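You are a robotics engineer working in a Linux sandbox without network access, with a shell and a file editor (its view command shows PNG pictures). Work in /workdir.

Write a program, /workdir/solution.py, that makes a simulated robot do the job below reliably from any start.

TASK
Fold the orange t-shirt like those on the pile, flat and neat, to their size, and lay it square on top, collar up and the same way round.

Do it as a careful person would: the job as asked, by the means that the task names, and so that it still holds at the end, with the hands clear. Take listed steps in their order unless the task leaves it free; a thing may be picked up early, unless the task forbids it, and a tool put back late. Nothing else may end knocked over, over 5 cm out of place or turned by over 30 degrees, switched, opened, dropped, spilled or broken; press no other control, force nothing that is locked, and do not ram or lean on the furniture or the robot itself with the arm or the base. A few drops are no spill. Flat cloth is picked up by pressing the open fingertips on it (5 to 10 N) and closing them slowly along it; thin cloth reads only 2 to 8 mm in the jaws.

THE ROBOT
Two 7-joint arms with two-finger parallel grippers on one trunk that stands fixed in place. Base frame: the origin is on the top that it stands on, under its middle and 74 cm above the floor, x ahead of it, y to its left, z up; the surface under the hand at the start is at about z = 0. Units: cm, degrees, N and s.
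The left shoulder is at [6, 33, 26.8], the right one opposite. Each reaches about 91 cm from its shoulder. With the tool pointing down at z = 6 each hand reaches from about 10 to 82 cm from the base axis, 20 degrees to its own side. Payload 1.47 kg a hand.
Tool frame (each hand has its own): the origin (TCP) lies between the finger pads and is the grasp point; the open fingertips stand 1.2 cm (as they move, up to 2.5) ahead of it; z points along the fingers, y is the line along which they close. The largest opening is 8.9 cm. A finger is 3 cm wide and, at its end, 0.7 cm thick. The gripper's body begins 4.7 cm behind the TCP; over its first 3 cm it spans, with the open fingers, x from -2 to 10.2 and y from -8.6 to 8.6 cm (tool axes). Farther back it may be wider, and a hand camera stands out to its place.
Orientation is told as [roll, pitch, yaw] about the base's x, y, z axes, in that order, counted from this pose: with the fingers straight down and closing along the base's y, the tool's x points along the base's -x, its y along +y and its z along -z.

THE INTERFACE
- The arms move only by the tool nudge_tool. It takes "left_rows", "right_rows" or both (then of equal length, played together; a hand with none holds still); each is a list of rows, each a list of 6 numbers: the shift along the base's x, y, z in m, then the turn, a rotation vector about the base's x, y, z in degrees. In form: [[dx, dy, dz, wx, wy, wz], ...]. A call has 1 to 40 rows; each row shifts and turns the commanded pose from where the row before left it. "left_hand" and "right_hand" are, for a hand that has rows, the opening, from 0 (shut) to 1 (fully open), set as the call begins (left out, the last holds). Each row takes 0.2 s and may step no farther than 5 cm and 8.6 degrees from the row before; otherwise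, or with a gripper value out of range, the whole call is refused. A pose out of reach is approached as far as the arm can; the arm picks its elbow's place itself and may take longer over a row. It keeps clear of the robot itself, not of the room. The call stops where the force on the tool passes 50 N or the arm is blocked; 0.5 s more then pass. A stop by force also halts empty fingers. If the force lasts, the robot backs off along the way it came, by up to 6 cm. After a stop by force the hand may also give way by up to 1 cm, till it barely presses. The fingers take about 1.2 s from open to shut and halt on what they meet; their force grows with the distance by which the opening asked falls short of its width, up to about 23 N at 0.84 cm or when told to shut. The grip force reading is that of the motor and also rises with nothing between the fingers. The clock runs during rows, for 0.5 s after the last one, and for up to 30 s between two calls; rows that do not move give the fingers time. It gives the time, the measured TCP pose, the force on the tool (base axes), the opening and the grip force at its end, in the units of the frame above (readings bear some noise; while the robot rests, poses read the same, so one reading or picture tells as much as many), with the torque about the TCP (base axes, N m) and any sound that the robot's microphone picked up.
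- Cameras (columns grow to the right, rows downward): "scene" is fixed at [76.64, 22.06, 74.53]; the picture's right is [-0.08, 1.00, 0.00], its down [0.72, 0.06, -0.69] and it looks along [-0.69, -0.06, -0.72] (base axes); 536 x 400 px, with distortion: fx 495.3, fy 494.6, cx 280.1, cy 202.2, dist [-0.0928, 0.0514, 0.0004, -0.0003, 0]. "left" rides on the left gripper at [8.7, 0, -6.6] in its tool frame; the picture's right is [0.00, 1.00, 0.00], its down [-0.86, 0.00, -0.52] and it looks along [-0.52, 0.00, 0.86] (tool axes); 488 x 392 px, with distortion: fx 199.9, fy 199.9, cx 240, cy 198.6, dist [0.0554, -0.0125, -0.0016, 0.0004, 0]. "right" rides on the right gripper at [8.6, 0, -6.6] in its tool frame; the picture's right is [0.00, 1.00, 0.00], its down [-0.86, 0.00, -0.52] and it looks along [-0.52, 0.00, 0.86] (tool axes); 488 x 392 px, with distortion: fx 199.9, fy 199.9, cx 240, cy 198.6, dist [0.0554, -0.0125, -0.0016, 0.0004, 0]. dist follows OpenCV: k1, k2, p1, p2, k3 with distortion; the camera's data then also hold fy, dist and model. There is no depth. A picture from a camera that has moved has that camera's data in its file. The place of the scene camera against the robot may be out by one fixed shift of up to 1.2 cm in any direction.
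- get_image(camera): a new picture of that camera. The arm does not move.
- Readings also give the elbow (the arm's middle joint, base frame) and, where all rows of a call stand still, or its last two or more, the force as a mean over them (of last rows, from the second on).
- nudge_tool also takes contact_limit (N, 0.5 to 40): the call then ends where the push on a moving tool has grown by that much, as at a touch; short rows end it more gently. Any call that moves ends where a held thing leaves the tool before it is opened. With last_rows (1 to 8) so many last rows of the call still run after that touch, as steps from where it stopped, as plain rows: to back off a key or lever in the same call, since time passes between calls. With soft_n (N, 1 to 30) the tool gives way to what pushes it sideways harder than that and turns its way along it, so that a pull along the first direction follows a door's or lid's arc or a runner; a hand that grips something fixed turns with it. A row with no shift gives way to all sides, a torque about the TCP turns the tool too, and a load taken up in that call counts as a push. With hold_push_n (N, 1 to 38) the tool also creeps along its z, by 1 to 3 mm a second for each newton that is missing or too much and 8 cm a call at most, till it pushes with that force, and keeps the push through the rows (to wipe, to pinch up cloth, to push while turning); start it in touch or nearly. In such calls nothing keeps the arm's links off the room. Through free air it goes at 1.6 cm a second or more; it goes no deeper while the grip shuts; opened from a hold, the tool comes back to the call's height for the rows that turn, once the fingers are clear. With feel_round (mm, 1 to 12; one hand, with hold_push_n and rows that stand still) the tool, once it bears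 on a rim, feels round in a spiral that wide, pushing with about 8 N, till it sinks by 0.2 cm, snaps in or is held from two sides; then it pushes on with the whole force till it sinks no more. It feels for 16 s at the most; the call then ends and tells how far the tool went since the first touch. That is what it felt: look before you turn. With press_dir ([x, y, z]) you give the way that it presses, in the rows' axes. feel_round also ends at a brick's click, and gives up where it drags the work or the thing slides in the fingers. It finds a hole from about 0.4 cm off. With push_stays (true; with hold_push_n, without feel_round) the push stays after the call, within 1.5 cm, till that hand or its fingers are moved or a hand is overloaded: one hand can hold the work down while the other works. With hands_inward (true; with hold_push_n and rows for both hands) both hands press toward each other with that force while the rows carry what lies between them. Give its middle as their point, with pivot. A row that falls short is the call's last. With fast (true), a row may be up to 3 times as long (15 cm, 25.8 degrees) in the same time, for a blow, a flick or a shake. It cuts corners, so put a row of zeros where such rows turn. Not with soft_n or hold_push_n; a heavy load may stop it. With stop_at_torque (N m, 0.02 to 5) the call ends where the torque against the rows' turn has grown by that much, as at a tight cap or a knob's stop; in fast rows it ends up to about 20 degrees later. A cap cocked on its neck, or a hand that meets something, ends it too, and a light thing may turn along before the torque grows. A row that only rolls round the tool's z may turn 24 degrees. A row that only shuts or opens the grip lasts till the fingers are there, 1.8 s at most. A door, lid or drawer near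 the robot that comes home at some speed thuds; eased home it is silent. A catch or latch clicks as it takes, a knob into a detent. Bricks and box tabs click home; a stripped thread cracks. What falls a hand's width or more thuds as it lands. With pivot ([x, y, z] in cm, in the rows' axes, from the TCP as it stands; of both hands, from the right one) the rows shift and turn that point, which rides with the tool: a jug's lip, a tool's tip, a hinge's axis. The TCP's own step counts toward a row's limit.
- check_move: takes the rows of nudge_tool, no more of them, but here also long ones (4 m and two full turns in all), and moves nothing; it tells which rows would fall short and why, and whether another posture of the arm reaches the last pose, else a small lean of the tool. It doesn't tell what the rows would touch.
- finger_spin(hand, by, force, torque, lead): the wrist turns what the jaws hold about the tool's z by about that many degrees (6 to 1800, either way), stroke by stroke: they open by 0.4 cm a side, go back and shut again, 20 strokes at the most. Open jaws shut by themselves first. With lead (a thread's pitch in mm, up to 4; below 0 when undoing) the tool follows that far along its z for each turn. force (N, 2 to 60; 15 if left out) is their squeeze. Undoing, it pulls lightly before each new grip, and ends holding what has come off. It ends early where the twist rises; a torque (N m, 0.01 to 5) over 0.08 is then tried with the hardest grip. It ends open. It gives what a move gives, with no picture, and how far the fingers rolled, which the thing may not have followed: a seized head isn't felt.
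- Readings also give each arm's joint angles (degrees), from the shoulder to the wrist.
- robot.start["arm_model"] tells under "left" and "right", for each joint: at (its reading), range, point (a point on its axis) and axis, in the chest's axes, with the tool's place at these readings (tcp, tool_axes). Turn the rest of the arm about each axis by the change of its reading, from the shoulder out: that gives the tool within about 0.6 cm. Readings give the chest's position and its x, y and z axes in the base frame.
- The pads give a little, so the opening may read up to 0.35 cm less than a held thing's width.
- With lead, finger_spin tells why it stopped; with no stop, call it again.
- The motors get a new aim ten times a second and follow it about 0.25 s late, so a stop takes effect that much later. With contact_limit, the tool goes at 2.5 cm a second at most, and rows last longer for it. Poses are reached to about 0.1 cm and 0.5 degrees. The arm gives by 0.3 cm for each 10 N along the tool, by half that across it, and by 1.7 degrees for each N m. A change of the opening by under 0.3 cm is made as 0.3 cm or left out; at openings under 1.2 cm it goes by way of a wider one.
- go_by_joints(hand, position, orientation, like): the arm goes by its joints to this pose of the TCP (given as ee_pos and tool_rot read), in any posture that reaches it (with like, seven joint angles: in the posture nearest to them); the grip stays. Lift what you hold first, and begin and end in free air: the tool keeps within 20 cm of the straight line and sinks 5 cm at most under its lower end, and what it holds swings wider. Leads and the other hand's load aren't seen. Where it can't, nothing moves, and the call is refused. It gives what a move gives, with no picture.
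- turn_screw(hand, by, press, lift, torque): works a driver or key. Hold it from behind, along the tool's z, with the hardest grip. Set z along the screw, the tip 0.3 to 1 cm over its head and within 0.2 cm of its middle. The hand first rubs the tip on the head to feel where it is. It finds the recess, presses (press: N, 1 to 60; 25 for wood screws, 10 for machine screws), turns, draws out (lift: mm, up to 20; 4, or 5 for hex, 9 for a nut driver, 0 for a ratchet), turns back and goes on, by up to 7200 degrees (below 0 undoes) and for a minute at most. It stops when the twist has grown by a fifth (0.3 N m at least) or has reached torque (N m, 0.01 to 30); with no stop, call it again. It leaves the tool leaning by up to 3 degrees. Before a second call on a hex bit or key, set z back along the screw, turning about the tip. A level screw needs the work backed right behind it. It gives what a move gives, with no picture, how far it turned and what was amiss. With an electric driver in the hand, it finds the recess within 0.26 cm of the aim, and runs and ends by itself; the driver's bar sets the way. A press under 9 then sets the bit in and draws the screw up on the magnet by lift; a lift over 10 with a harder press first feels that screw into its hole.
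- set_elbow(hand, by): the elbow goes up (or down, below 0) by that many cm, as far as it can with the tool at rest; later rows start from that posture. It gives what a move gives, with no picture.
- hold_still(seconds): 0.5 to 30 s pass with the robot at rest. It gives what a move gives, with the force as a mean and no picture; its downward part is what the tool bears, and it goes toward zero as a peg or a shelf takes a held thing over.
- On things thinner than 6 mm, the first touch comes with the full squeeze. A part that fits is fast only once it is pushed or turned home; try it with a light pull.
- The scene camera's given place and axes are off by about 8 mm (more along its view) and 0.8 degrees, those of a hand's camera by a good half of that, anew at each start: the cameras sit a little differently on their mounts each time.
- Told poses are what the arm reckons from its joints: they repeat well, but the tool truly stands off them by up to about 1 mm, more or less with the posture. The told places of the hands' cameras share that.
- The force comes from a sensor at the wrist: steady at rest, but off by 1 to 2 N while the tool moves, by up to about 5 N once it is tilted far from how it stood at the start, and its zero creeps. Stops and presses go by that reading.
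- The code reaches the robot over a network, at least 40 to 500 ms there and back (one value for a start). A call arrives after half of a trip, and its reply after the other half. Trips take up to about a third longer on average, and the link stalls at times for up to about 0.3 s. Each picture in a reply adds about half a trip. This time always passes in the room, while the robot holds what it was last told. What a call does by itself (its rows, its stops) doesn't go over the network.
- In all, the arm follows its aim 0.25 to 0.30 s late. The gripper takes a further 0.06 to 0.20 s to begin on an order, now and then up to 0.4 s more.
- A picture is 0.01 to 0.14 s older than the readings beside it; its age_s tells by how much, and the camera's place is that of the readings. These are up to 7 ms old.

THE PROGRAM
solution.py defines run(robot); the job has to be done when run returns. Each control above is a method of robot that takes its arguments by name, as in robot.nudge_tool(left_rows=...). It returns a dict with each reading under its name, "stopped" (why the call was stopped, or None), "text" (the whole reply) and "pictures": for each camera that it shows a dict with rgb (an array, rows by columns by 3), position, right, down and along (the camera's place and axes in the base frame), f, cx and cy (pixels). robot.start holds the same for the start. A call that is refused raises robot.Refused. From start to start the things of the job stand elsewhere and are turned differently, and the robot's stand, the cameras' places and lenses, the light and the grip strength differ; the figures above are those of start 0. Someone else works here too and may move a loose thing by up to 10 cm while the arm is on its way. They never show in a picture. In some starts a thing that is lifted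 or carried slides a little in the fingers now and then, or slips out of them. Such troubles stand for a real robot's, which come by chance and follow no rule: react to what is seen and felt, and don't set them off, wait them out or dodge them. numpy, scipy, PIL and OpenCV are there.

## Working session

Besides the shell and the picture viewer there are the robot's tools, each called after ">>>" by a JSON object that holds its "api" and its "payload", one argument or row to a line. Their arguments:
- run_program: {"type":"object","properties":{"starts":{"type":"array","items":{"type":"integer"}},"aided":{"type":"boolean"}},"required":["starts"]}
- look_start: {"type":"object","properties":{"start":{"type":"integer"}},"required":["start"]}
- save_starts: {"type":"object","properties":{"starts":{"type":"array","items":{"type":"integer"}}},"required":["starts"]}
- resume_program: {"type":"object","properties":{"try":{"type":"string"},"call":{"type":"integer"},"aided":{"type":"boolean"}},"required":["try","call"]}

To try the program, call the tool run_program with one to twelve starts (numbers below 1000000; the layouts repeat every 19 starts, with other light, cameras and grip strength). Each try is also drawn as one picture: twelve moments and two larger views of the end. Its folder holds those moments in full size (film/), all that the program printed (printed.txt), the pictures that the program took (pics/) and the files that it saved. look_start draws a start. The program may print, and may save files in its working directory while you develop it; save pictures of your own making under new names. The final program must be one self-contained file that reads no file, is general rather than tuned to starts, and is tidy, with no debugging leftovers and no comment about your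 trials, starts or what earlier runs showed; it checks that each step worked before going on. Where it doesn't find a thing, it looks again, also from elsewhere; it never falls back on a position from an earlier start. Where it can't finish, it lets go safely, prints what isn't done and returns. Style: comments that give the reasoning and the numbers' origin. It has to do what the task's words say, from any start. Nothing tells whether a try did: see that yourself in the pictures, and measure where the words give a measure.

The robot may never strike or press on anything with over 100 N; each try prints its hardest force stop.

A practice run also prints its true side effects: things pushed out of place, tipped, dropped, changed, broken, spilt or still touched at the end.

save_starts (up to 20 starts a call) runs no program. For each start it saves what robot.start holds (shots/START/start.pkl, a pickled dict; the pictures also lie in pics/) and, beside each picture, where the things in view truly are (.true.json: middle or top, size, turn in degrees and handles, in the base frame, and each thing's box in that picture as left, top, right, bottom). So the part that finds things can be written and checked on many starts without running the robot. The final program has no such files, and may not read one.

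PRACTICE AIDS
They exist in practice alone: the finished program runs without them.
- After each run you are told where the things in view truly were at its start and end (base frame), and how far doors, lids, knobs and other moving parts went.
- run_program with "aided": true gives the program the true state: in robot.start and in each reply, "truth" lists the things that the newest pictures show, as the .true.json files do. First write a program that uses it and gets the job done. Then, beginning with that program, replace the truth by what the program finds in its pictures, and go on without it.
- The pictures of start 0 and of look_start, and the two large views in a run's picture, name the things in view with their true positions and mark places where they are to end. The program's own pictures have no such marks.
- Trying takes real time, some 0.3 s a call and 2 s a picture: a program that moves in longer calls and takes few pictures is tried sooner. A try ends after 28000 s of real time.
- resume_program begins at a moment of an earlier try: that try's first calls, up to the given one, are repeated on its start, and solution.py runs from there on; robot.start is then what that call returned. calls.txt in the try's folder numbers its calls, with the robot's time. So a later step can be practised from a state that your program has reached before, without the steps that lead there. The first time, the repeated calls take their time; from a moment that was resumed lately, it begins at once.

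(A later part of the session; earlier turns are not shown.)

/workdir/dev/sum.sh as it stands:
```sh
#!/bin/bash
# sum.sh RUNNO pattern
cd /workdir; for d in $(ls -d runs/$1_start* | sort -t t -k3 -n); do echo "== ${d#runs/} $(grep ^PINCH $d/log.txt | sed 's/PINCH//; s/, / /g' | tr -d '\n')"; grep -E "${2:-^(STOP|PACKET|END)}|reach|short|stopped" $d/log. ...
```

>>> {"api": "run_program", "payload": {
  "starts": [0,1,2,3,4,5,6,7,8,9,10,11],
  "aided": true
}}

```text
start 0: the program ran to its end; ended at 127 s after 64 calls; force stops 0; side effects: od tee is still touched; picture: runs/015_start0/film.png
truly, at the start (base frame, cm): orange t-shirt middle [30.0, 15.9, 0.2], its own corners (two of the hem, then the upper outer ends) [[55.3, 13.5, 0.2], [35.2, -8.9, 0.3], [7.1, 5.6, 0.3], [37.8, 39.8, 0.3]], the middle of its top edge [16.6, 28.0, 0.2], 100% lying open; folded orange t-shirt middle [65.9, 45.1, 5.1], turned 34.0 degrees; folded orange t-shirt middle [65.8, 45.6, 3.0], turned 35.0 degrees; folded orange t-shirt middle [65.8, 44.7, 1.0], turned 33.0 degrees
truly, at the end (base frame, cm): orange t-shirt middle [35.0, 12.7, 0.7], its own corners (two of the hem, then the upper outer ends) [[52.4, 2.1, 2.2], [47.0, -3.4, 1.0], [31.4, 22.1, 2.1], [25.9, 15.9, 1.6]], the middle of its top edge [22.1, 25.3, 0.2], 54% lying open
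STOP the left hand fell short of its aim

start 1: the program ran to its end; ended at 106 s after 64 calls; force stops 0; side effects: od tee is still touched; picture: runs/015_start1/film.png
truly, at the start (base frame, cm): orange t-shirt middle [30.2, 14.2, 0.2], its own corners (two of the hem, then the upper outer ends) [[55.7, 13.8, 0.2], [37.4, -10.2, 0.3], [8.2, 2.1, 0.3], [36.2, 38.7, 0.3]], the middle of its top edge [15.9, 25.2, 0.2], 100% lying open; folded orange t-shirt middle [66.7, 46.0, 5.1], turned 20.0 degrees; folded orange t-shirt middle [67.0, 46.4, 3.0], turned 21.0 degrees; folded orange t-shirt middle [66.7, 45.6, 1.0], turned 18.0 degrees; hard hat middle [46.6, 87.7, 7.0], turned 125.0 degrees
truly, at the end (base frame, cm): orange t-shirt middle [35.7, 11.7, 0.7], its own corners (two of the hem, then the upper outer ends) [[53.3, 1.8, 2.5], [48.2, -4.5, 1.9], [31.6, 21.2, 1.7], [26.9, 14.1, 1.6]], the middle of its top edge [22.1, 23.6, 0.2], 55% lying open
STOP the left hand fell short of its aim

start 2: the program ran to its end; ended at 113 s after 57 calls; force stops 0; side effects: none; picture: runs/015_start2/film.png
truly, at the start (base frame, cm): orange t-shirt middle [30.4, 15.2, 0.2], its own corners (two of the hem, then the upper outer ends) [[55.8, 13.8, 0.2], [36.6, -9.4, 0.3], [7.9, 3.9, 0.3], [37.2, 39.4, 0.3]], the middle of its top edge [16.5, 26.7, 0.2], 100% lying open; folded orange t-shirt middle [63.5, 45.0, 5.1], turned 43.0 degrees; folded orange t-shirt middle [63.2, 45.7, 3.0], turned 44.0 degrees; folded orange t-shirt middle [63.2, 44.8, 1.0], turned 42.0 degrees
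truly, at the end (base frame, cm): orange t-shirt middle [30.1, 14.3, 0.7], its own corners (two of the hem, then the upper outer ends) [[44.9, 2.1, 1.6], [42.9, -2.1, 1.3], [24.9, 22.6, 2.4], [19.6, 16.9, 1.3]], the middle of its top edge [16.8, 26.1, 0.2], 56% lying open; folded orange t-shirt middle [63.5, 45.0, 5.1], turned 43.0 degrees
STOP the left hand fell short of its aim

start 3: the program ran to its end; ended at 114 s after 66 calls; force stops 0; side effects: od tee is still touched; picture: runs/015_start3/film.png
truly, at the start (base frame, cm): orange t-shirt middle [33.3, 15.7, 0.2], its own corners (two of the hem, then the upper outer ends) [[58.6, 13.3, 0.2], [38.5, -9.2, 0.3], [10.4, 5.3, 0.3], [41.2, 39.6, 0.3]], the middle of its top edge [19.9, 27.8, 0.2], 100% lying open; folded orange t-shirt middle [68.2, 40.9, 5.1], turned 26.0 degrees; folded orange t-shirt middle [68.3, 41.4, 3.0], turned 27.0 degrees; folded orange t-shirt middle [68.1, 40.5, 1.0], turned 25.0 degrees; hard hat middle [46.7, 87.7, 7.0], turned 125.0 degrees
truly, at the end (base frame, cm): orange t-shirt middle [38.0, 13.1, 0.7], its own corners (two of the hem, then the upper outer ends) [[54.0, 3.0, 3.0], [48.4, -4.2, 1.0], [34.5, 22.0, 2.4], [28.9, 16.7, 1.6]], the middle of its top edge [25.5, 25.8, 0.2], 55% lying open
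STOP stopped in row 5 (left hand): the arm was blocked (hand on the other arm); the commanded pose is now the measured one

start 4: the program ran to its end; ended at 122 s after 66 calls; force stops 0; side effects: od tee is still touched; picture: runs/015_start4/film.png
truly, at the start (base frame, cm): orange t-shirt middle [30.1, 12.8, 0.2], its own corners (two of the hem, then the upper outer ends) [[54.5, 5.7, 0.2], [30.6, -12.6, 0.3], [5.7, 6.9, 0.3], [42.3, 34.9, 0.3]], the middle of its top edge [19.2, 27.1, 0.2], 100% lying open; folded orange t-shirt middle [59.7, 40.7, 5.1], turned 19.0 degrees; folded orange t-shirt middle [60.0, 41.0, 3.0], turned 20.0 degrees; folded orange t-shirt middle [59.7, 40.2, 1.0], turned 17.0 degrees
truly, at the end (base frame, cm): orange t-shirt middle [34.6, 7.3, 0.7], its own corners (two of the hem, then the upper outer ends) [[50.1, -4.7, 1.8], [43.1, -11.4, 1.6], [32.3, 17.1, 2.2], [27.1, 11.6, 1.5]], the middle of its top edge [23.6, 21.5, 0.2], 55% lying open
STOP the left hand fell short of its aim

start 5: the program ran to its end; ended at 12 s after 4 calls; force stops 0; side effects: none; picture: runs/015_start5/film.png
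truly, at the start (base frame, cm): orange t-shirt middle [33.1, 20.1, 0.2], its own corners (two of the hem, then the upper outer ends) [[58.2, 16.2, 0.2], [36.9, -5.1, 0.3], [9.7, 11.0, 0.3], [42.3, 43.5, 0.3]], the middle of its top edge [20.4, 32.8, 0.2], 100% lying open; folded orange t-shirt middle [61.9, 43.8, 5.1], turned 17.0 degrees; folded orange t-shirt middle [62.2, 44.1, 3.0], turned 18.0 degrees; folded orange t-shirt middle [61.9, 43.3, 1.0], turned 16.0 degrees; hard hat middle [46.7, 87.7, 7.0], turned 125.0 degrees
truly, at the end (base frame, cm): orange t-shirt middle [33.1, 20.1, 0.2], its own corners (two of the hem, then the upper outer ends) [[58.2, 16.2, 0.2], [36.9, -5.1, 0.3], [9.7, 11.0, 0.3], [42.3, 43.5, 0.3]], the middle of its top edge [20.4, 32.8, 0.2], 100% lying open; folded orange t-shirt middle [61.9, 43.8, 5.1], turned 17.0 degrees; folded orange t-shirt middle [62.2, 44.1, 3.0], turned 18.0 degrees; folded orange t-shirt middle [61.9, 43.3, 1.0], turned 16.0 degrees
STOP the right hand fell short of its aim

start 6: the program ran to its end; ended at 132 s after 64 calls; force stops 0; side effects: od tee is still touched; picture: runs/015_start6/film.png
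truly, at the start (base frame, cm): orange t-shirt middle [28.9, 14.2, 0.2], its own corners (two of the hem, then the upper outer ends) [[54.3, 12.1, 0.2], [34.5, -10.6, 0.3], [6.2, 3.4, 0.3], [36.3, 38.2, 0.3]], the middle of its top edge [15.3, 26.0, 0.2], 100% lying open; folded orange t-shirt middle [63.3, 38.9, 5.1], turned 14.0 degrees; folded orange t-shirt middle [63.7, 39.1, 3.0], turned 15.0 degrees; folded orange t-shirt middle [63.2, 38.2, 1.0], turned 13.0 degrees; hard hat middle [46.7, 87.7, 7.0], turned 125.0 degrees
truly, at the end (base frame, cm): orange t-shirt middle [34.8, 10.1, 0.7], its own corners (two of the hem, then the upper outer ends) [[52.0, 1.5, 1.8], [48.1, -5.5, 1.7], [30.3, 18.5, 1.6], [26.9, 12.4, 1.0]], the middle of its top edge [20.9, 21.5, 0.2], 56% lying open; folded orange t-shirt middle [63.2, 38.2, 1.0], turned 13.0 degrees; folded orange t-shirt middle [63.3, 38.9, 5.1], turned 14.0 degrees; folded orange t-shirt middle [63.7, 39.1, 3.0], turned 15.0 degrees
STOP the left hand fell short of its aim

start 7: the program ran to its end; ended at 133 s after 64 calls; force stops 0; side effects: od tee is still touched; picture: runs/015_start7/film.png
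truly, at the start (base frame, cm): orange t-shirt middle [31.2, 16.9, 0.2], its own corners (two of the hem, then the upper outer ends) [[56.6, 17.8, 0.2], [39.6, -7.1, 0.3], [9.9, 3.6, 0.3], [35.9, 41.6, 0.3]], the middle of its top edge [16.3, 27.1, 0.2], 100% lying open; folded orange t-shirt middle [63.0, 44.6, 5.1], turned 65.0 degrees; folded orange t-shirt middle [62.4, 44.7, 3.0], turned 66.0 degrees; folded orange t-shirt middle [62.7, 44.0, 1.0], turned 64.0 degrees
truly, at the end (base frame, cm): orange t-shirt middle [36.6, 14.8, 0.7], its own corners (two of the hem, then the upper outer ends) [[54.6, 6.9, 2.4], [50.6, 0.0, 1.6], [31.7, 23.7, 2.4], [26.9, 17.0, 1.5]], the middle of its top edge [22.1, 25.6, 0.2], 56% lying open; folded orange t-shirt middle [63.0, 44.6, 5.1], turned 65.0 degrees
STOP the left hand fell short of its aim

start 8: the program ran to its end; ended at 112 s after 66 calls; force stops 0; side effects: od tee is still touched; picture: runs/015_start8/film.png
truly, at the start (base frame, cm): orange t-shirt middle [34.3, 15.1, 0.2], its own corners (two of the hem, then the upper outer ends) [[59.2, 10.4, 0.2], [37.2, -10.1, 0.3], [10.5, 6.8, 0.3], [44.2, 38.2, 0.3]], the middle of its top edge [22.0, 28.3, 0.2], 100% lying open; folded orange t-shirt middle [65.7, 46.2, 5.1], turned 35.0 degrees; folded orange t-shirt middle [65.6, 46.7, 3.0], turned 37.0 degrees; folded orange t-shirt middle [65.5, 45.9, 1.0], turned 34.0 degrees
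truly, at the end (base frame, cm): orange t-shirt middle [38.3, 10.7, 0.7], its own corners (two of the hem, then the upper outer ends) [[55.3, 0.5, 2.2], [49.4, -6.5, 1.5], [35.4, 20.6, 1.6], [28.9, 13.8, 1.4]], the middle of its top edge [25.5, 23.3, 0.2], 53% lying open; folded orange t-shirt middle [65.5, 45.9, 1.0], turned 34.0 degrees; folded orange t-shirt middle [65.7, 46.2, 5.1], turned 35.0 degrees; folded orange t-shirt middle [65.6, 46.7, 3.0], turned 37.0 degrees
STOP the left hand fell short of its aim

start 9: the program ran to its end; ended at 112 s after 66 calls; force stops 0; side effects: od tee is still touched; picture: runs/015_start9/film.png
truly, at the start (base frame, cm): orange t-shirt middle [32.3, 13.1, 0.2], its own corners (two of the hem, then the upper outer ends) [[57.6, 10.2, 0.2], [37.1, -11.9, 0.3], [9.2, 3.1, 0.3], [40.6, 36.8, 0.3]], the middle of its top edge [19.1, 25.3, 0.2], 100% lying open; folded orange t-shirt middle [64.7, 41.3, 5.1], turned 57.0 degrees; folded orange t-shirt middle [64.1, 41.5, 3.0], turned 58.0 degrees; folded orange t-shirt middle [64.3, 40.7, 1.0], turned 56.0 degrees; hard hat middle [46.6, 87.7, 7.0], turned 125.0 degrees
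truly, at the end (base frame, cm): orange t-shirt middle [36.6, 10.1, 0.7], its own corners (two of the hem, then the upper outer ends) [[53.6, 0.0, 3.0], [48.6, -6.4, 1.6], [32.4, 19.6, 1.5], [28.4, 12.9, 0.8]], the middle of its top edge [23.6, 22.5, 0.2], 54% lying open
STOP the left hand fell short of its aim

start 10: the program ran to its end; ended at 108 s after 66 calls; force stops 0; side effects: od tee is still touched; picture: runs/015_start10/film.png
truly, at the start (base frame, cm): orange t-shirt middle [33.6, 15.4, 0.2], its own corners (two of the hem, then the upper outer ends) [[58.9, 13.8, 0.2], [39.6, -9.3, 0.3], [11.0, 4.3, 0.3], [40.7, 39.6, 0.3]], the middle of its top edge [19.8, 27.0, 0.2], 100% lying open; folded orange t-shirt middle [63.7, 42.6, 5.1], turned 26.0 degrees; folded orange t-shirt middle [63.8, 43.0, 3.0], turned 27.0 degrees; folded orange t-shirt middle [63.6, 42.2, 1.0], turned 25.0 degrees
truly, at the end (base frame, cm): orange t-shirt middle [39.0, 13.2, 0.7], its own corners (two of the hem, then the upper outer ends) [[56.2, 3.3, 2.1], [51.3, -2.9, 0.8], [34.3, 22.6, 2.2], [31.0, 16.4, 1.0]], the middle of its top edge [25.9, 25.6, 0.2], 55% lying open
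STOP the left hand fell short of its aim

start 11: the program ran to its end; ended at 114 s after 65 calls; force stops 0; side effects: od tee is still touched; picture: runs/015_start11/film.png
truly, at the start (base frame, cm): orange t-shirt middle [30.8, 15.2, 0.2], its own corners (two of the hem, then the upper outer ends) [[56.1, 12.8, 0.2], [36.1, -9.6, 0.3], [7.9, 4.8, 0.3], [38.6, 39.2, 0.3]], the middle of its top edge [17.4, 27.2, 0.2], 100% lying open; folded orange t-shirt middle [64.2, 40.9, 5.1], turned 18.0 degrees; folded orange t-shirt middle [64.6, 41.2, 3.0], turned 19.0 degrees; folded orange t-shirt middle [64.3, 40.5, 1.0], turned 16.0 degrees; hard hat middle [46.6, 87.7, 7.0], turned 125.0 degrees
truly, at the end (base frame, cm): orange t-shirt middle [37.9, 10.3, 0.7], its own corners (two of the hem, then the upper outer ends) [[54.9, 0.0, 2.8], [48.3, -6.7, 2.3], [33.7, 19.5, 2.1], [29.2, 13.4, 1.0]], the middle of its top edge [24.8, 22.6, 0.2], 55% lying open
STOP the left hand fell short of its aim
```

```bash
cd /workdir; dev/sum.sh 015
```

```text
== 015_start0  [0.33 0.4] [0.33 0.36] [0.26 0.17]
[64] t=126.6 real=562 rows=5 open=None {}  left hand out of reach, approached as far as the arm can: row 4 (row 4: the arm would meet the other arm; short by 0.8 cm and 0
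STOP the left hand fell short of its aim
== 015_start1  [0.28 0.36] [0.4 0.24] [0.32 0.16]
[64] t=106.1 real=511 rows=5 open=None {}  left hand out of reach, approached as far as the arm can: row 4 (row 4: the arm would meet the other arm; short by 0.4 cm and 0
STOP the left hand fell short of its aim
== 015_start2  [0.24 0.39] [0.24 0.36]
STOP the left hand fell short of its aim
== 015_start3  [0.4 0.36] [0.36 0.4] [0.33 0.17]
[66] t=114.4 real=581 rows=5 open=None {} stopped in row 5 (left hand): the arm was blocked (hand on the other arm); the commanded pose is now the measured one
STOP stopped in row 5 (left hand): the arm was blocked (hand on the other arm); the commanded pose is now the measured one
== 015_start4  [0.27 0.36] [0.44 0.57] [0.32 0.21]
[66] t=121.5 real=586 rows=5 open=None {}  left hand out of reach, approached as far as the arm can: row 5 (row 5: the arm would meet the other arm; short by 1.7 cm and 1
STOP the left hand fell short of its aim
== 015_start5 
[4] t=11.5 real=12 rows=2 open=8.9 {}  right hand out of reach, approached as far as the arm can: row 2 (row 2: the arm is stretched; short by 1.9 cm and 0.0 degrees)
STOP the right hand fell short of its aim
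== 015_start6  [0.32 0.23] [0.23 0.36] [0.23 0.21]
[64] t=131.4 real=545 rows=5 open=None {}  left hand out of reach, approached as far as the arm can: row 5 (row 5: the arm would meet the other arm; short by 1.5 cm and 1
STOP the left hand fell short of its aim
== 015_start7  [0.45 0.35] [0.38 0.49] [0.32 0.21]
[64] t=132.4 real=652 rows=5 open=None {}  left hand out of reach, approached as far as the arm can: row 4 (row 4: the arm would meet the other arm; short by 1.5 cm and 1
STOP the left hand fell short of its aim
== 015_start8  [0.32 0.38] [0.28 0.45] [0.35 0.24]
[66] t=111.5 real=524 rows=5 open=None {}  left hand out of reach, approached as far as the arm can: row 4 (row 4: the arm would meet the other arm; short by 1.7 cm and 1
STOP the left hand fell short of its aim
== 015_start9  [0.33 0.4] [0.35 0.35] [0.33 0.2]
[66] t=112.4 real=506 rows=5 open=None {}  left hand out of reach, approached as far as the arm can: row 4 (row 4: the arm would meet the other arm; short by 1.7 cm and 1
STOP the left hand fell short of its aim
== 015_start10  [0.32 0.36] [0.4 0.4] [0.32 0.12]
[66] t=107.9 real=603 rows=5 open=None {}  left hand out of reach, approached as far as the arm can: row 4 (row 4: the arm would meet the other arm; short by 1.1 cm and 0
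STOP the left hand fell short of its aim
== 015_start11  [0.36 0.36] [0.23 0.26] [0.36 0.2]
[65] t=114.0 real=562 rows=20 open=None {}  left hand out of reach, approached as far as the arm can: row 1 (row 1: the arm would meet the other arm; short by 3.1 cm and 
STOP the left hand fell short of its aim
```

```bash
cd /workdir; tail -32 runs/015_start3/log.txt | cut -c1-260; tail -8 runs/015_start2/log.txt | cut -c1-200; tail -8 runs/015_start5/log.txt | cut -c1-200; ls runs/015_start3/film
```

```text
     r [30.5, 20.0, 33.0, -221.1, 11.3, -9.7] F [0.3, 0.3, 0.5] w 8.84 g 0.1 q [60, 32, 20, 53, -24, 102, 115]
[56] pic right top2
SHIRT top2 [49.37, 2.16] 139.0 len 39.2 edges- [8.71, 8.78, 8.8, 8.62, 8.4] edges+ [8.76, 9.01, 8.93, 8.69, 8.6]
HALF [1.02, 6.96] [0.68, -6.91]
[57] t=102.0 real=506 rows=12 open=2.8 {} 
     r [44.3, -2.7, 14.0, -130.8, 0.3, 0.2] F [-0.4, -0.2, 0.3] w 2.84 g 0.1 q [19, 7, 19, 119, -3, 53, -8]
[58] t=105.2 real=509 rows=12 open=2.8 {} 
     l [58.5, 14.3, 11.0, -131.0, -0.1, -0.2] F [0.3, 0.2, -0.3] w 2.81 g 0.1 q [2, 23, 19, 103, -8, 54, 74]
[59] t=106.5 real=512 rows=3 open=2.8 {} 
     l [53.7, 9.1, 2.8, -130.0, -1.3, -0.8] F [12.2, 12.6, -5.4] w 2.81 g 0.1 q [8, 27, 19, 112, -11, 42, 83]
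     r [44.0, -2.9, 3.2, -130.5, 1.9, 2.2] F [-12.8, -12.9, 6.0] w 2.84 g 0.0 q [20, 17, 17, 127, -8, 32, -5]
[60] pic left hover
share left 0.84
[61] pic right hover
share right 1.0
[62] t=108.1 real=518 rows=1 open=None {} 
     l [53.5, 8.9, 0.7, -129.9, -1.2, -1.1] F [22.6, 20.5, -15.9] w 2.81 g 0.1 q [9, 30, 18, 112, -12, 39, 84]
     r [43.6, -3.4, 1.3, -130.5, 1.2, 0.8] F [-23.0, -20.4, 16.5] w 2.84 g 0.0 q [20, 19, 17, 128, -10, 32, -3]
[63] t=110.0 real=536 rows=6 open=None {'hold_push_n': 6} 
     l [53.9, 8.6, 0.4, -130.4, -1.3, -2.3] F [17.9, 24.7, 6.6] w 2.9 g 2.4 q [8, 31, 18, 112, -11, 38, 82]
     r [43.9, -3.3, 1.1, -131.2, 0.8, 0.8] F [-21.6, -22.8, 7.1] w 2.84 g 0.1 q [21, 20, 16, 127, -10, 32, -3]
[64] t=111.8 real=556 rows=2 open=0.0 {'hold_push_n': 6} 
     l [54.0, 8.6, 0.3, -130.5, -1.0, -2.3] F [17.9, 24.3, 7.3] w 0.33 g 25.1 q [8, 31, 18, 112, -11, 38, 83]
     r [43.9, -3.3, 1.1, -131.1, 0.9, 0.8] F [-21.2, -23.2, 7.6] w 0.17 g 24.6 q [21, 20, 16, 127, -10, 32, -2]
[65] t=112.8 real=566 rows=1 open=None {} 
     l [54.0, 8.6, 0.3, -130.5, -1.0, -2.4] F [17.9, 24.4, 7.5] w 0.33 g 24.7 q [8, 31, 18, 112, -11, 38, 83]
     r [43.9, -3.3, 1.1, -131.1, 0.9, 0.8] F [-21.2, -23.2, 7.5] w 0.17 g 24.8 q [21, 20, 16, 127, -10, 32, -3]
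PINCH [0.33, 0.17]
[66] t=114.4 real=581 rows=5 open=None {} stopped in row 5 (left hand): the arm was blocked (hand on the other arm); the commanded pose is now the measured one
     l [55.7, 7.0, 0.4, -130.0, -1.4, -1.2] F [0.5, -0.5, 2.5] w 0.33 g 24.9 q [11, 34, 17, 105, -12, 42, 84]
     r [45.7, -5.4, 1.2, -130.9, 0.5, 0.4] F [-0.1, -0.9, 0.4] w 0.17 g 24.5 q [18, 21, 16, 126, -10, 33, -6]
STOP stopped in row 5 (left hand): the arm was blocked (hand on the other arm); the commanded pose is now the measured one
[55] t=107.7 real=449 rows=12 open=2.8 {} 
     r [40.9, -3.6, 14.0, -130.2, -0.1, -0.2] F [0.1, -0.2, 0.3] w 2.76 g 0.1 q [31, 1, 8, 125, 0, 52, -9]
[56] t=111.0 real=453 rows=12 open=2.8 {} 
     l [53.9, 12.4, 10.9, -130.2, -0.2, 0.1] F [0.4, 0.0, -0.3] w 2.79 g 0.0 q [9, 16, 14, 112, -5, 51, 76]
[57] t=112.5 real=455 rows=3 open=2.8 {} 
     l [49.6, 7.8, 2.7, -128.9, -2.0, -1.6] F [17.5, 17.9, -10.1] w 2.79 g 0.0 q [11, 23, 17, 119, -7, 39, 85]
     r [40.6, -4.1, 3.4, -129.7, 3.2, 3.3] F [-17.2, -18.0, 10.1] w 2.76 g 0.1 q [30, 10, 9, 137, -2, 27, -9]
STOP the left hand fell short of its aim
     l [51.9, 43.9, 20.1, -90.1, -0.0, -0.1] F [-0.1, -0.1, 0.0] w 8.87 g 0.1 q [-45, 0, 31, 116, 0, 62, 76]
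     r [46.2, -0.7, 23.9, 0.1, 0.0, 0.0] F [0.0, 0.0, 0.0] w 8.87 g 0.0 q [25, 7, 13, 101, -2, 70, -139]
[2] t=9.6 real=8 rows=27 open=8.9 {} 
     r [26.0, 18.4, 32.9, -215.2, 12.3, -8.4] F [0.1, -0.2, -0.1] w 8.87 g 0.1 q [64, 21, 15, 69, -19, 95, 113]
[3] pic right first
[4] t=11.5 real=12 rows=2 open=8.9 {}  right hand out of reach, approached as far as the arm can: row 2 (row 2: the arm is stretched; short by 1.9 cm and 0.0 degrees)
     r [28.2, 22.3, 36.0, -214.8, 12.2, -8.5] F [0.1, 0.0, -0.1] w 8.87 g 0.0 q [72, 47, 11, 20, -24, 116, 105]
STOP the right hand fell short of its aim
00_0s.png
01_16s.png
02_23s.png
03_35s.png
04_49s.png
05_55s.png
06_69s.png
07_74s.png
08_85s.png
09_98s.png
10_105s.png
11_114s.png
```

View /workdir/runs/015_start3/film.png

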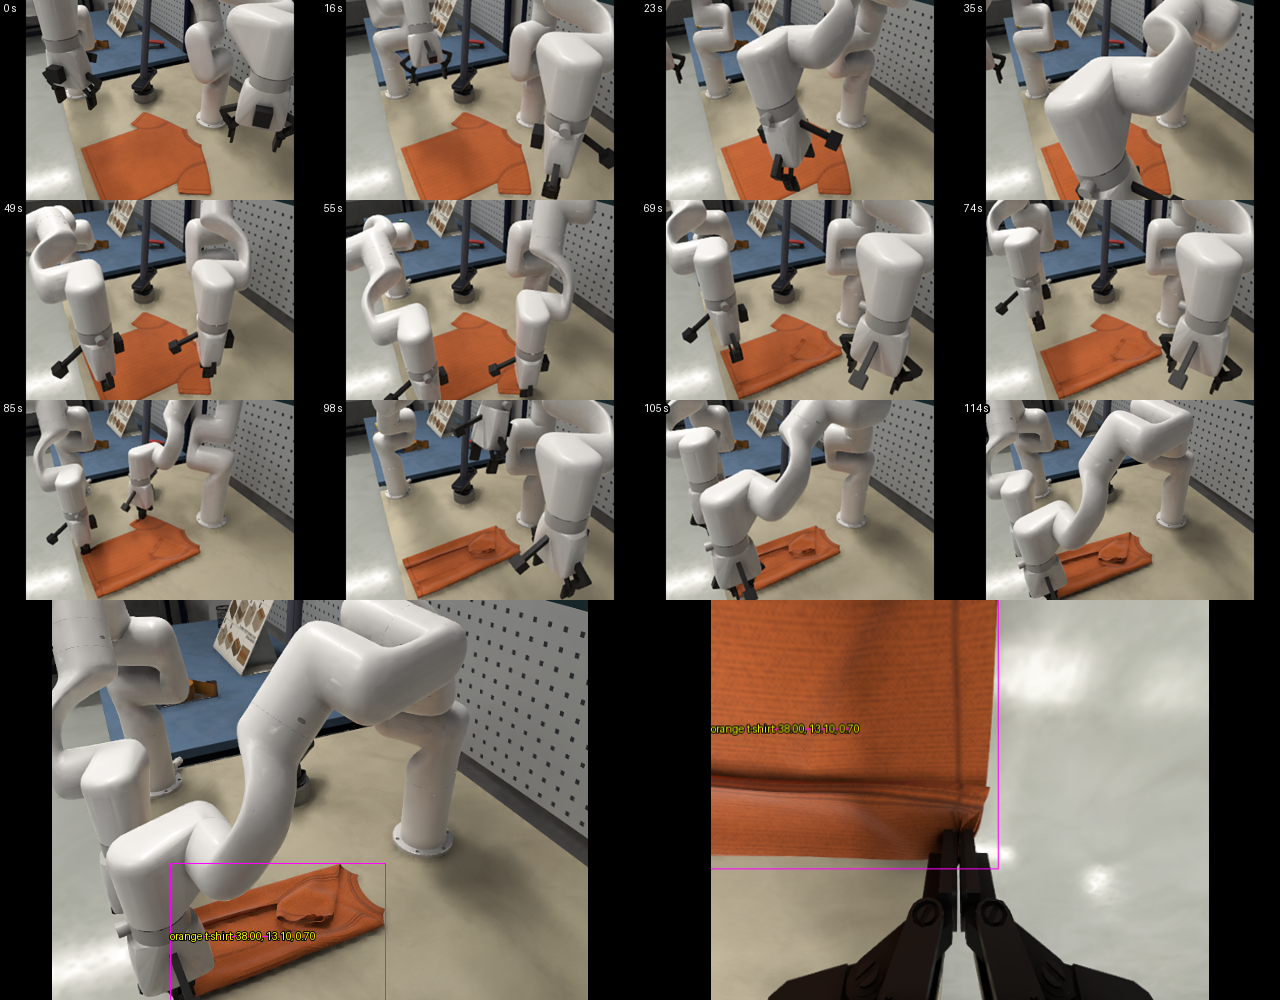

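```bash
cd /workdir && ls && ls src dev && cat src/a_head.py src/b_arms.py
```

```text
__pycache__
dev
pics
runs
shots
solution.py
src
start0
tmp
dev:
crop.py
e1.py
e2.py
e3.py
e4.py
e5.py
e6.py
e7.py
e8.py
e9.py
kin.py
lg.sh
lib0.py
lib1.py
mk.sh
mont.py
s1.py
s2.py
s3.py
s4.py
steps1.py
sum.sh
t1.py
t2.py
t3.py
tops.py
tp.py
vis.py

src:
a_head.py
b_arms.py
c_eyes.py
d_job.py
z_dbg.py
"""Fold the orange t-shirt to the size of those on the pile and lay it on top of them."""
import itertools

import cv2
import numpy as np
from scipy.optimize import least_squares
from scipy.spatial import cKDTree
from scipy.spatial.transform import Rotation

HANDS = ("left", "right")
UP = np.array([0.0, 0.0, 1.0])
SHOULDER = {"left": np.array([6.0, 33.0]), "right": np.array([6.0, -33.0])}
FULL_OPEN = 8.9         # cm, the jaws' largest opening
TIP = 2.5               # cm from the TCP to the tips of the shut fingers
LENS = np.array([-8.7, 0.0, 9.1])   # hand camera from those tips, hand upright at yaw 0
import pickle, time  # DEV
LOG = open('log.txt', 'w')  # DEV
T0 = time.time()  # DEV
def note(*a): print(*[np.round(x, 2).tolist() if isinstance(x, (np.ndarray, float, np.floating)) else x for x in a], file=LOG, flush=True)  # DEV
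V = {}  # DEV


class Trouble(Exception):
    """A step did not go as planned; the caller looks again and may repeat it."""


def unit(degrees):
    return np.array([np.cos(np.radians(degrees)), np.sin(np.radians(degrees))])


def heading(vector):
    return np.degrees(np.arctan2(vector[1], vector[0]))


def nearest_turn(angle, to, period=360.0):
    """The equivalent of `angle` that lies closest to `to`."""
    return to + (angle - to + period / 2) % period - period / 2


class Frame:
    """Axes on the table: u runs toward a garment's collar, v to the right of that."""

    def __init__(self, origin, angle):
        self.origin, self.angle = np.array(origin, float), angle
        self.u, self.v = unit(angle), unit(angle - 90)

    def at(self, u, v):
        return self.origin + u * self.u + v * self.v

    def local(self, points):
        return (np.asarray(points) - self.origin) @ np.array([self.u, self.v]).T

    def moved(self, u, v):
        return Frame(self.at(u, v), self.angle)


# ---------------------------------------------------------------- moving the hands

def pose(xy, z, yaw, lean=(0.0, 0.0)):
    """A hand's pose: where its shut fingertips are, its yaw and its lean.

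    The lean is a level vector, in degrees, toward which the fingers point. The yaw is not
    wrapped: the wrist turns from about 355 to 5 degrees short of the arm's own heading, and
    straight blends of these poses then never cross its stop.
    """
    return np.array([xy[0], xy[1], z, yaw, lean[0], lean[1]], float)


def tilt(lean):
    return Rotation.from_rotvec([lean[1], -lean[0], 0.0], degrees=True)


def tcp_of(p):
    turn = tilt(p[4:]) * Rotation.from_euler("z", p[3], degrees=True)
    return p[:3] + TIP * turn.apply(UP), turn


def view_pose(xy, height, yaw, pitch=15.0):
    """Puts the hand's camera over xy. It looks 31 degrees in toward the fingers; pitched by
    half of that, what lies straight below it shows well clear of them."""
    p = pose(xy, height, yaw, -pitch * unit(yaw))
    p[:3] -= tcp_of(p)[1].apply(LENS)
    return p


class Arms:
    def __init__(self, robot):
        self.robot = robot
        self.at = {hand: np.zeros(6) for hand in HANDS}
        self.n = 0  # DEV
        self._read(robot.start, self.at)

    def _read(self, reply, expected):
        self.reply = reply
        for hand in HANDS:
            turn = Rotation.from_euler("xyz", reply[hand + "_tool_rot"], degrees=True)
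            fingers = turn.apply(-UP)
            lean = fingers[:2] * np.degrees(1 / np.sinc(np.arccos(min(1.0, -fingers[2])) / np.pi))
            yaw = heading((tilt(lean).inv() * turn).apply([1.0, 0.0, 0.0]))
            tip = np.array(reply[hand + "_ee_pos"]) + TIP * fingers
            self.at[hand] = pose(tip, tip[2], nearest_turn(yaw, expected[hand][3]), lean)

    def width(self, hand):
        return self.reply[hand + "_width"]

    def _play(self, tracks, opening, **options):
        """Plays equally long lists of poses, one pose a row, in calls of up to 40 rows."""
        count = len(next(iter(tracks.values())))
        for first in range(0, count, 40):
            call = dict(options)
            for hand, track in tracks.items():
                stations = [tcp_of(p) for p in [self.at[hand]] + track[first:first + 40]]
                call[hand + "_rows"] = [
                    np.r_[(b - a) / 100, (rb * ra.inv()).as_rotvec(degrees=True)].tolist()
                    for (a, ra), (b, rb) in zip(stations, stations[1:])]
                if opening is not None:
                    call[hand + "_hand"] = min(1.0, opening / FULL_OPEN)
            goal = {hand: tracks[hand][:first + 40][-1] if hand in tracks else self.at[hand]
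                    for hand in HANDS}
            self._read(self.robot.nudge_tool(**call), goal)
            self.n += 1; d = self.reply  # DEV
            note(f"[{self.n}] t={d['time_s']} real={time.time()-T0:.0f} rows={len(call[hand + '_rows'])} open={opening}", options, d['stopped'] or '', *[l for l in d['text'].split('\n') if 'reach' in l or 'short' in l or 'sound' in l or 'heard' in l])  # DEV
            for h in tracks: note('    ', h[0], np.round(self.at[h], 1), 'F', d[h + '_force'], 'w', d[h + '_width'], 'g', d[h + '_grasp_force'], 'q', [int(q) for q in d[h + '_joint angles']])  # DEV
            if self.reply["stopped"]:
                raise Trouble(self.reply["stopped"])
            for hand in tracks:
                # Poses are met to 0.1 cm; only a pressing hand may be higher or lower.
                axes = 2 if "hold_push_n" in options else 3
                if np.linalg.norm((self.at[hand] - goal[hand])[:axes]) > 1.5:
                    raise Trouble(f"the {hand} hand fell short of its aim")

    def move(self, ways, opening=None, step=4.2):
        """Takes each hand through its poses, in step with the other, `step` cm a row at most."""
        tracks = {hand: [self.at[hand]] for hand in ways}
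        for leg in range(max(len(way) for way in ways.values())):
            spans = {hand: way[min(leg, len(way) - 1)] - tracks[hand][-1]
                     for hand, way in ways.items()}
            # A row may turn by 8.6 degrees.
            rows = int(np.ceil(max(max(np.linalg.norm(s[:3]) / step, np.linalg.norm(s[3:]) / 8.0)
                                   for s in spans.values())))
            for hand, span in spans.items():
                start = tracks[hand][-1]
                tracks[hand] += [start + span * (i + 1) / max(rows, 1) for i in range(max(rows, 1))]
        self._play({hand: track[1:] for hand, track in tracks.items()}, opening)

    def stay(self, hands, rows, opening=None, **options):
        self._play({hand: [self.at[hand]] * rows for hand in hands}, opening, **options)

    def raised(self, hand, z):
        """The hand's pose as it stands, but at least z high."""
        p = self.at[hand].copy()
        p[2] = max(p[2], z)
        return p
```

```bash
cd /workdir && cat src/c_eyes.py
```

```text
# ---------------------------------------------------------------- seeing

class Shot:
    """One picture of a hand's camera, with the outlines of the orange things in it."""

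    def __init__(self, hand, picture, mounts):
        self.hand, self.picture, self.mounts = hand, picture, mounts
        self.rgb = cv2.GaussianBlur(np.asarray(picture["rgb"], np.float32), (0, 0), 0.7)
        self.matrix = np.array([[picture["f"], 0, picture["cx"]],
                                [0, picture["fy"], picture["cy"]], [0, 0, 1.0]])
        self.dist = np.array(picture["dist"], float)
        self.blobs = self._find_blobs()

    def _find_blobs(self):
        """Each as (rays of its outline, which of them are a true edge and not a hidden one)."""
        fine = cv2.resize(self.rgb, None, fx=2, fy=2, interpolation=cv2.INTER_LINEAR)
        red, green, blue = np.moveaxis(fine, 2, 0)
        # (R - G) / (R + G) is about 0.35 on the cloth and 0.05 on the table, in any light.
        dark = red < 0.27 * np.percentile(red, 80)
        orange = ((red - green) > 0.19 * (red + green + 10)) & (green > 0.9 * blue) & ~dark
        orange = cv2.morphologyEx(orange.astype(np.uint8), cv2.MORPH_OPEN, np.ones((3, 3)))
        # The black fingers, the gripper's body at the bottom and the rim cut outlines off.
        hidden = cv2.morphologyEx(dark.astype(np.uint8), cv2.MORPH_OPEN, np.ones((9, 9)))
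        hidden[-130:] = 1
        labels = cv2.connectedComponents(hidden)[1]
        hidden = (labels == labels[-1, 0]).astype(np.uint8)
        hidden[:1], hidden[:, :1], hidden[:, -1:] = 1, 1, 1
        hidden = cv2.dilate(hidden, np.ones((13, 13)))
        blobs = []
        for contour in cv2.findContours(orange, cv2.RETR_EXTERNAL, cv2.CHAIN_APPROX_NONE)[0]:
            if cv2.contourArea(contour) > 3000:
                pixels = contour[::2, 0]
                blobs.append((self.rays((pixels - 0.5) / 2), hidden[pixels[:, 1], pixels[:, 0]] == 0))
        return blobs

    def rays(self, pixels):
        flat = cv2.undistortPoints(np.asarray(pixels, float)[:, None], self.matrix, self.dist)[:, 0]
        return np.c_[flat, np.ones(len(flat))]

    def camera(self, mount=None):
        """Place and axes of the camera, with the mount's error (shift, turn) taken out."""
        mount = self.mounts[self.hand] if mount is None else mount
        axes = np.array([self.picture[name] for name in ("right", "down", "along")], float).T
        return (np.array(self.picture["position"], float) + axes @ mount[:3],
                axes @ Rotation.from_rotvec(mount[3:], degrees=True).as_matrix())

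    def on_plane(self, rays, z, mount=None):
        place, axes = self.camera(mount)
        ways = rays @ axes.T
        return place[:2] + ways[:, :2] * ((place[2] - z) / np.maximum(-ways[:, 2:], 0.05))

    def from_above(self, frame, us, vs, z):
        """The picture redrawn on the level z: a row for each of us, a column for each of vs."""
        u, v = np.meshgrid(us, vs, indexing="ij")
        points = np.c_[frame.at(u.reshape(-1, 1), v.reshape(-1, 1)), np.full(u.size, z)]
        place, axes = self.camera()
        pixels = cv2.projectPoints((points - place) @ axes, np.zeros(3), np.zeros(3),
                                   self.matrix, self.dist)[0]
        return cv2.remap(self.rgb, pixels.reshape(*u.shape, 2).astype(np.float32), None,
                         cv2.INTER_LINEAR)

    def outline_near(self, xy, z, least_area=120.0):
        """The orange thing on the level z that is nearest to xy, or None."""
        found = [Outline(self, rays, seen, z) for rays, seen in self.blobs]
        found = [o for o in found if least_area < o.area < 2500]
        return max(found, default=None,
                   key=lambda o: cv2.pointPolygonTest(o.points.astype(np.float32), tuple(map(float, xy)), True))


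class Outline:
    def __init__(self, shot, rays, seen, z):
        self.shot, self.rays, self.seen, self.z = shot, rays, seen, z
        self.points = shot.on_plane(rays, z)
        moments = cv2.moments(self.points.astype(np.float32))
        self.area = moments["m00"]
        self.centre = np.array([moments["m10"], moments["m01"]]) / max(self.area, 1e-6)
        self.whole = seen.mean() > 0.985

    def square_angle(self, near=0.0):
        """The direction, of four, that most of the outline runs along or across."""
        chords = np.roll(self.points, -10, 0) - np.roll(self.points, 10, 0)
        angles, lengths = heading(chords.T), np.hypot(*chords.T)
        best = max(range(90), key=lambda a: lengths[abs(nearest_turn(angles, a, 90) - a) < 5].sum())
        for _ in range(3):
            turned = nearest_turn(angles, best, 90)
            close = abs(turned - best) < 8
            best = np.average(turned[close], weights=lengths[close])
        return nearest_turn(best, near, 90)

    def white_print(self):
        """The middle of the white print inside the outline, and the area it covers."""
        frame, grid = Frame(self.centre, 90), np.arange(-16, 16, 0.1)
        blue = self.shot.from_above(frame, grid, grid, self.z)[..., 2]
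        inside = np.zeros(blue.shape, np.uint8)
        cv2.fillPoly(inside, [np.round((frame.local(self.points)[:, ::-1] + 16) / 0.1).astype(np.int32)], 1)
        inside = cv2.erode(inside, np.ones((15, 15))) > 0
        # The orange cloth has little blue in it; the print has three times as much or more.
        cloth = np.median(blue[inside])
        weight = np.clip((blue - 1.6 * cloth - 15) / (cloth + 15), 0, 1) * inside
        total = weight.sum() + 1e-6
        return frame.at(weight.sum(1) @ grid / total, weight.sum(0) @ grid / total), total * 0.01

    def share_on(self, other, xy, radius=11.0):
        """How much of what shows of this outline around xy lies on the other one."""
        near = self.points[self.seen & (np.linalg.norm(self.points - xy, axis=1) < radius)]
        return np.mean(cKDTree(other.points).query(near)[0] < 0.9) if len(near) > 20 else 0.0


class Shirt:
    """The shirt at its full length, in a frame set on the hem below the middle of the collar."""

    def __init__(self, outline, angle=None):
        self.outline = outline
        if angle is None:
            # Of the four sides of an open shirt only the hem is a long straight edge.
            def flush(a):
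                u = outline.points @ unit(a)
                return np.ptp(outline.points[u < u.min() + 1.5] @ unit(a - 90)) * np.sum(u < u.min() + 1.5)
            angle = max(outline.square_angle(135) + np.array([0, 90, -90, -180]), key=flush)
        frame = Frame(outline.centre, outline.square_angle(angle))
        u, v = frame.local(outline.points).T
        # The two ends of the collar, some 10 cm apart, are the highest points of the outline.
        ends = []
        for _ in range(2):
            free = abs(v - ends[0][1]) > 6 if ends else np.isfinite(v)
            peak = np.flatnonzero(free)[np.argmax(u[free])]
            ends.append((u[peak], v[(u > u[peak] - 0.3) & (abs(v - v[peak]) < 2)].mean()))
        top, middle = np.mean(ends, 0)
        hem = np.median(u[(u < u.min() + 4) & (abs(v - middle) < 6)])
        self.frame, self.length = frame.moved(hem, middle), top - hem
        self.u, self.v = self.frame.local(outline.points).T

    def edge(self, side, low, high):
        """How far the edge on one side (+1 or -1) lies from the middle line, between two u."""
        return np.median(side * self.v[(side * self.v > 0) & (self.u > low) & (self.u < high)])

    def reach(self, side, low, high):
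        """The same for the farthest point."""
        return np.max(side * self.v[(self.u > low) & (self.u < high)])

    def hem_corner(self, side):
        out = self.edge(side, 1.5, 4.5)
        beside = (side * self.v > out - 4) & (side * self.v < out - 1) & (self.u < 6)
        return np.array([np.median(self.u[beside]), side * out])

    def cuff(self, side):
        """The upper and the lower corner of a sleeve that stands out."""
        points, out = np.c_[self.u, self.v], side * self.v
        sleeve = points[(out > out.max() - 6) & (self.u > 0.4 * self.length)]
        return points[np.argmax(out)], sleeve[np.argmax(sleeve @ [-1.0, 0.3 * side])]


class Packet:
    """A folded shirt, in a frame set on its middle."""

    def __init__(self, outline, angle):
        self.outline = outline
        frame = Frame(outline.centre, outline.square_angle(angle))
        points = frame.local(outline.points)
        low, high = points.min(0), points.max(0)
        self.frame = frame.moved(*(low + high) / 2)
        self.length, self.width = high - low
        self.u, self.v = self.frame.local(outline.points).T

    def fold_at(self, v):
        """The u of the folded edge, which lies opposite the collar."""
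        return np.median(self.u[(self.u < 0) & (abs(self.v - v) < 1.5)])

    def edge(self, side, low, high):
        return np.median(side * self.v[(side * self.v > 0) & (self.u > low) & (self.u < high)])


def fit_mounts(outlines):
    """Finds how the two hand cameras sit on their mounts from views of one flat outline.

    The told camera poses are off by about 0.45 cm and 0.45 degrees, which would put an edge
    up to 1 cm wrong; the hands' own poses are good to 0.1 cm. So the errors are those that
    make all views agree. Returns them and the share of the outlines that then agrees.
    """
    def placed(errors):
        return [o.shot.on_plane(o.rays, o.z, errors.reshape(2, 6)[HANDS.index(o.shot.hand)])
                for o in outlines]

    def misfit(errors):
        points = placed(errors)
        gaps = [((points[i][mine] - points[j][theirs]) * normals).sum(1)
                for i, mine, j, theirs, normals in links]
        # Neighbouring points err alike, so each counts as if it were only good to 0.8 cm.
        return np.concatenate([np.concatenate(gaps) / 0.8, errors / usual])

    errors, usual = np.zeros(12), np.tile([0.3, 0.3, 0.45, 0.3, 0.3, 0.3], 2)
    for reach in (2.0, 1.0, 0.5, 0.4):
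        points, links, shares = placed(errors), [], np.eye(len(outlines))
        for i, j in itertools.permutations(range(len(outlines)), 2):
            mine = np.flatnonzero(outlines[i].seen)[::5]
            gap, theirs = cKDTree(points[j]).query(points[i][mine])
            shown = outlines[j].seen[theirs]
            keep = shown & (gap < reach)
            along = (np.roll(points[j], -4, 0) - np.roll(points[j], 4, 0))[theirs[keep]]
            normals = along[:, ::-1] * [1, -1] / (np.hypot(*along.T)[:, None] + 1e-9)
            links.append((i, mine[keep], j, theirs[keep], normals))
            shares[i, j] = keep.sum() / max(shown.sum(), 1)
        errors = least_squares(misfit, errors).x
    note('mounts', errors, 'shares', np.maximum(shares, shares.T).min(0))  # DEV
    return dict(zip(HANDS, errors.reshape(2, 6))), np.maximum(shares, shares.T).min()
```

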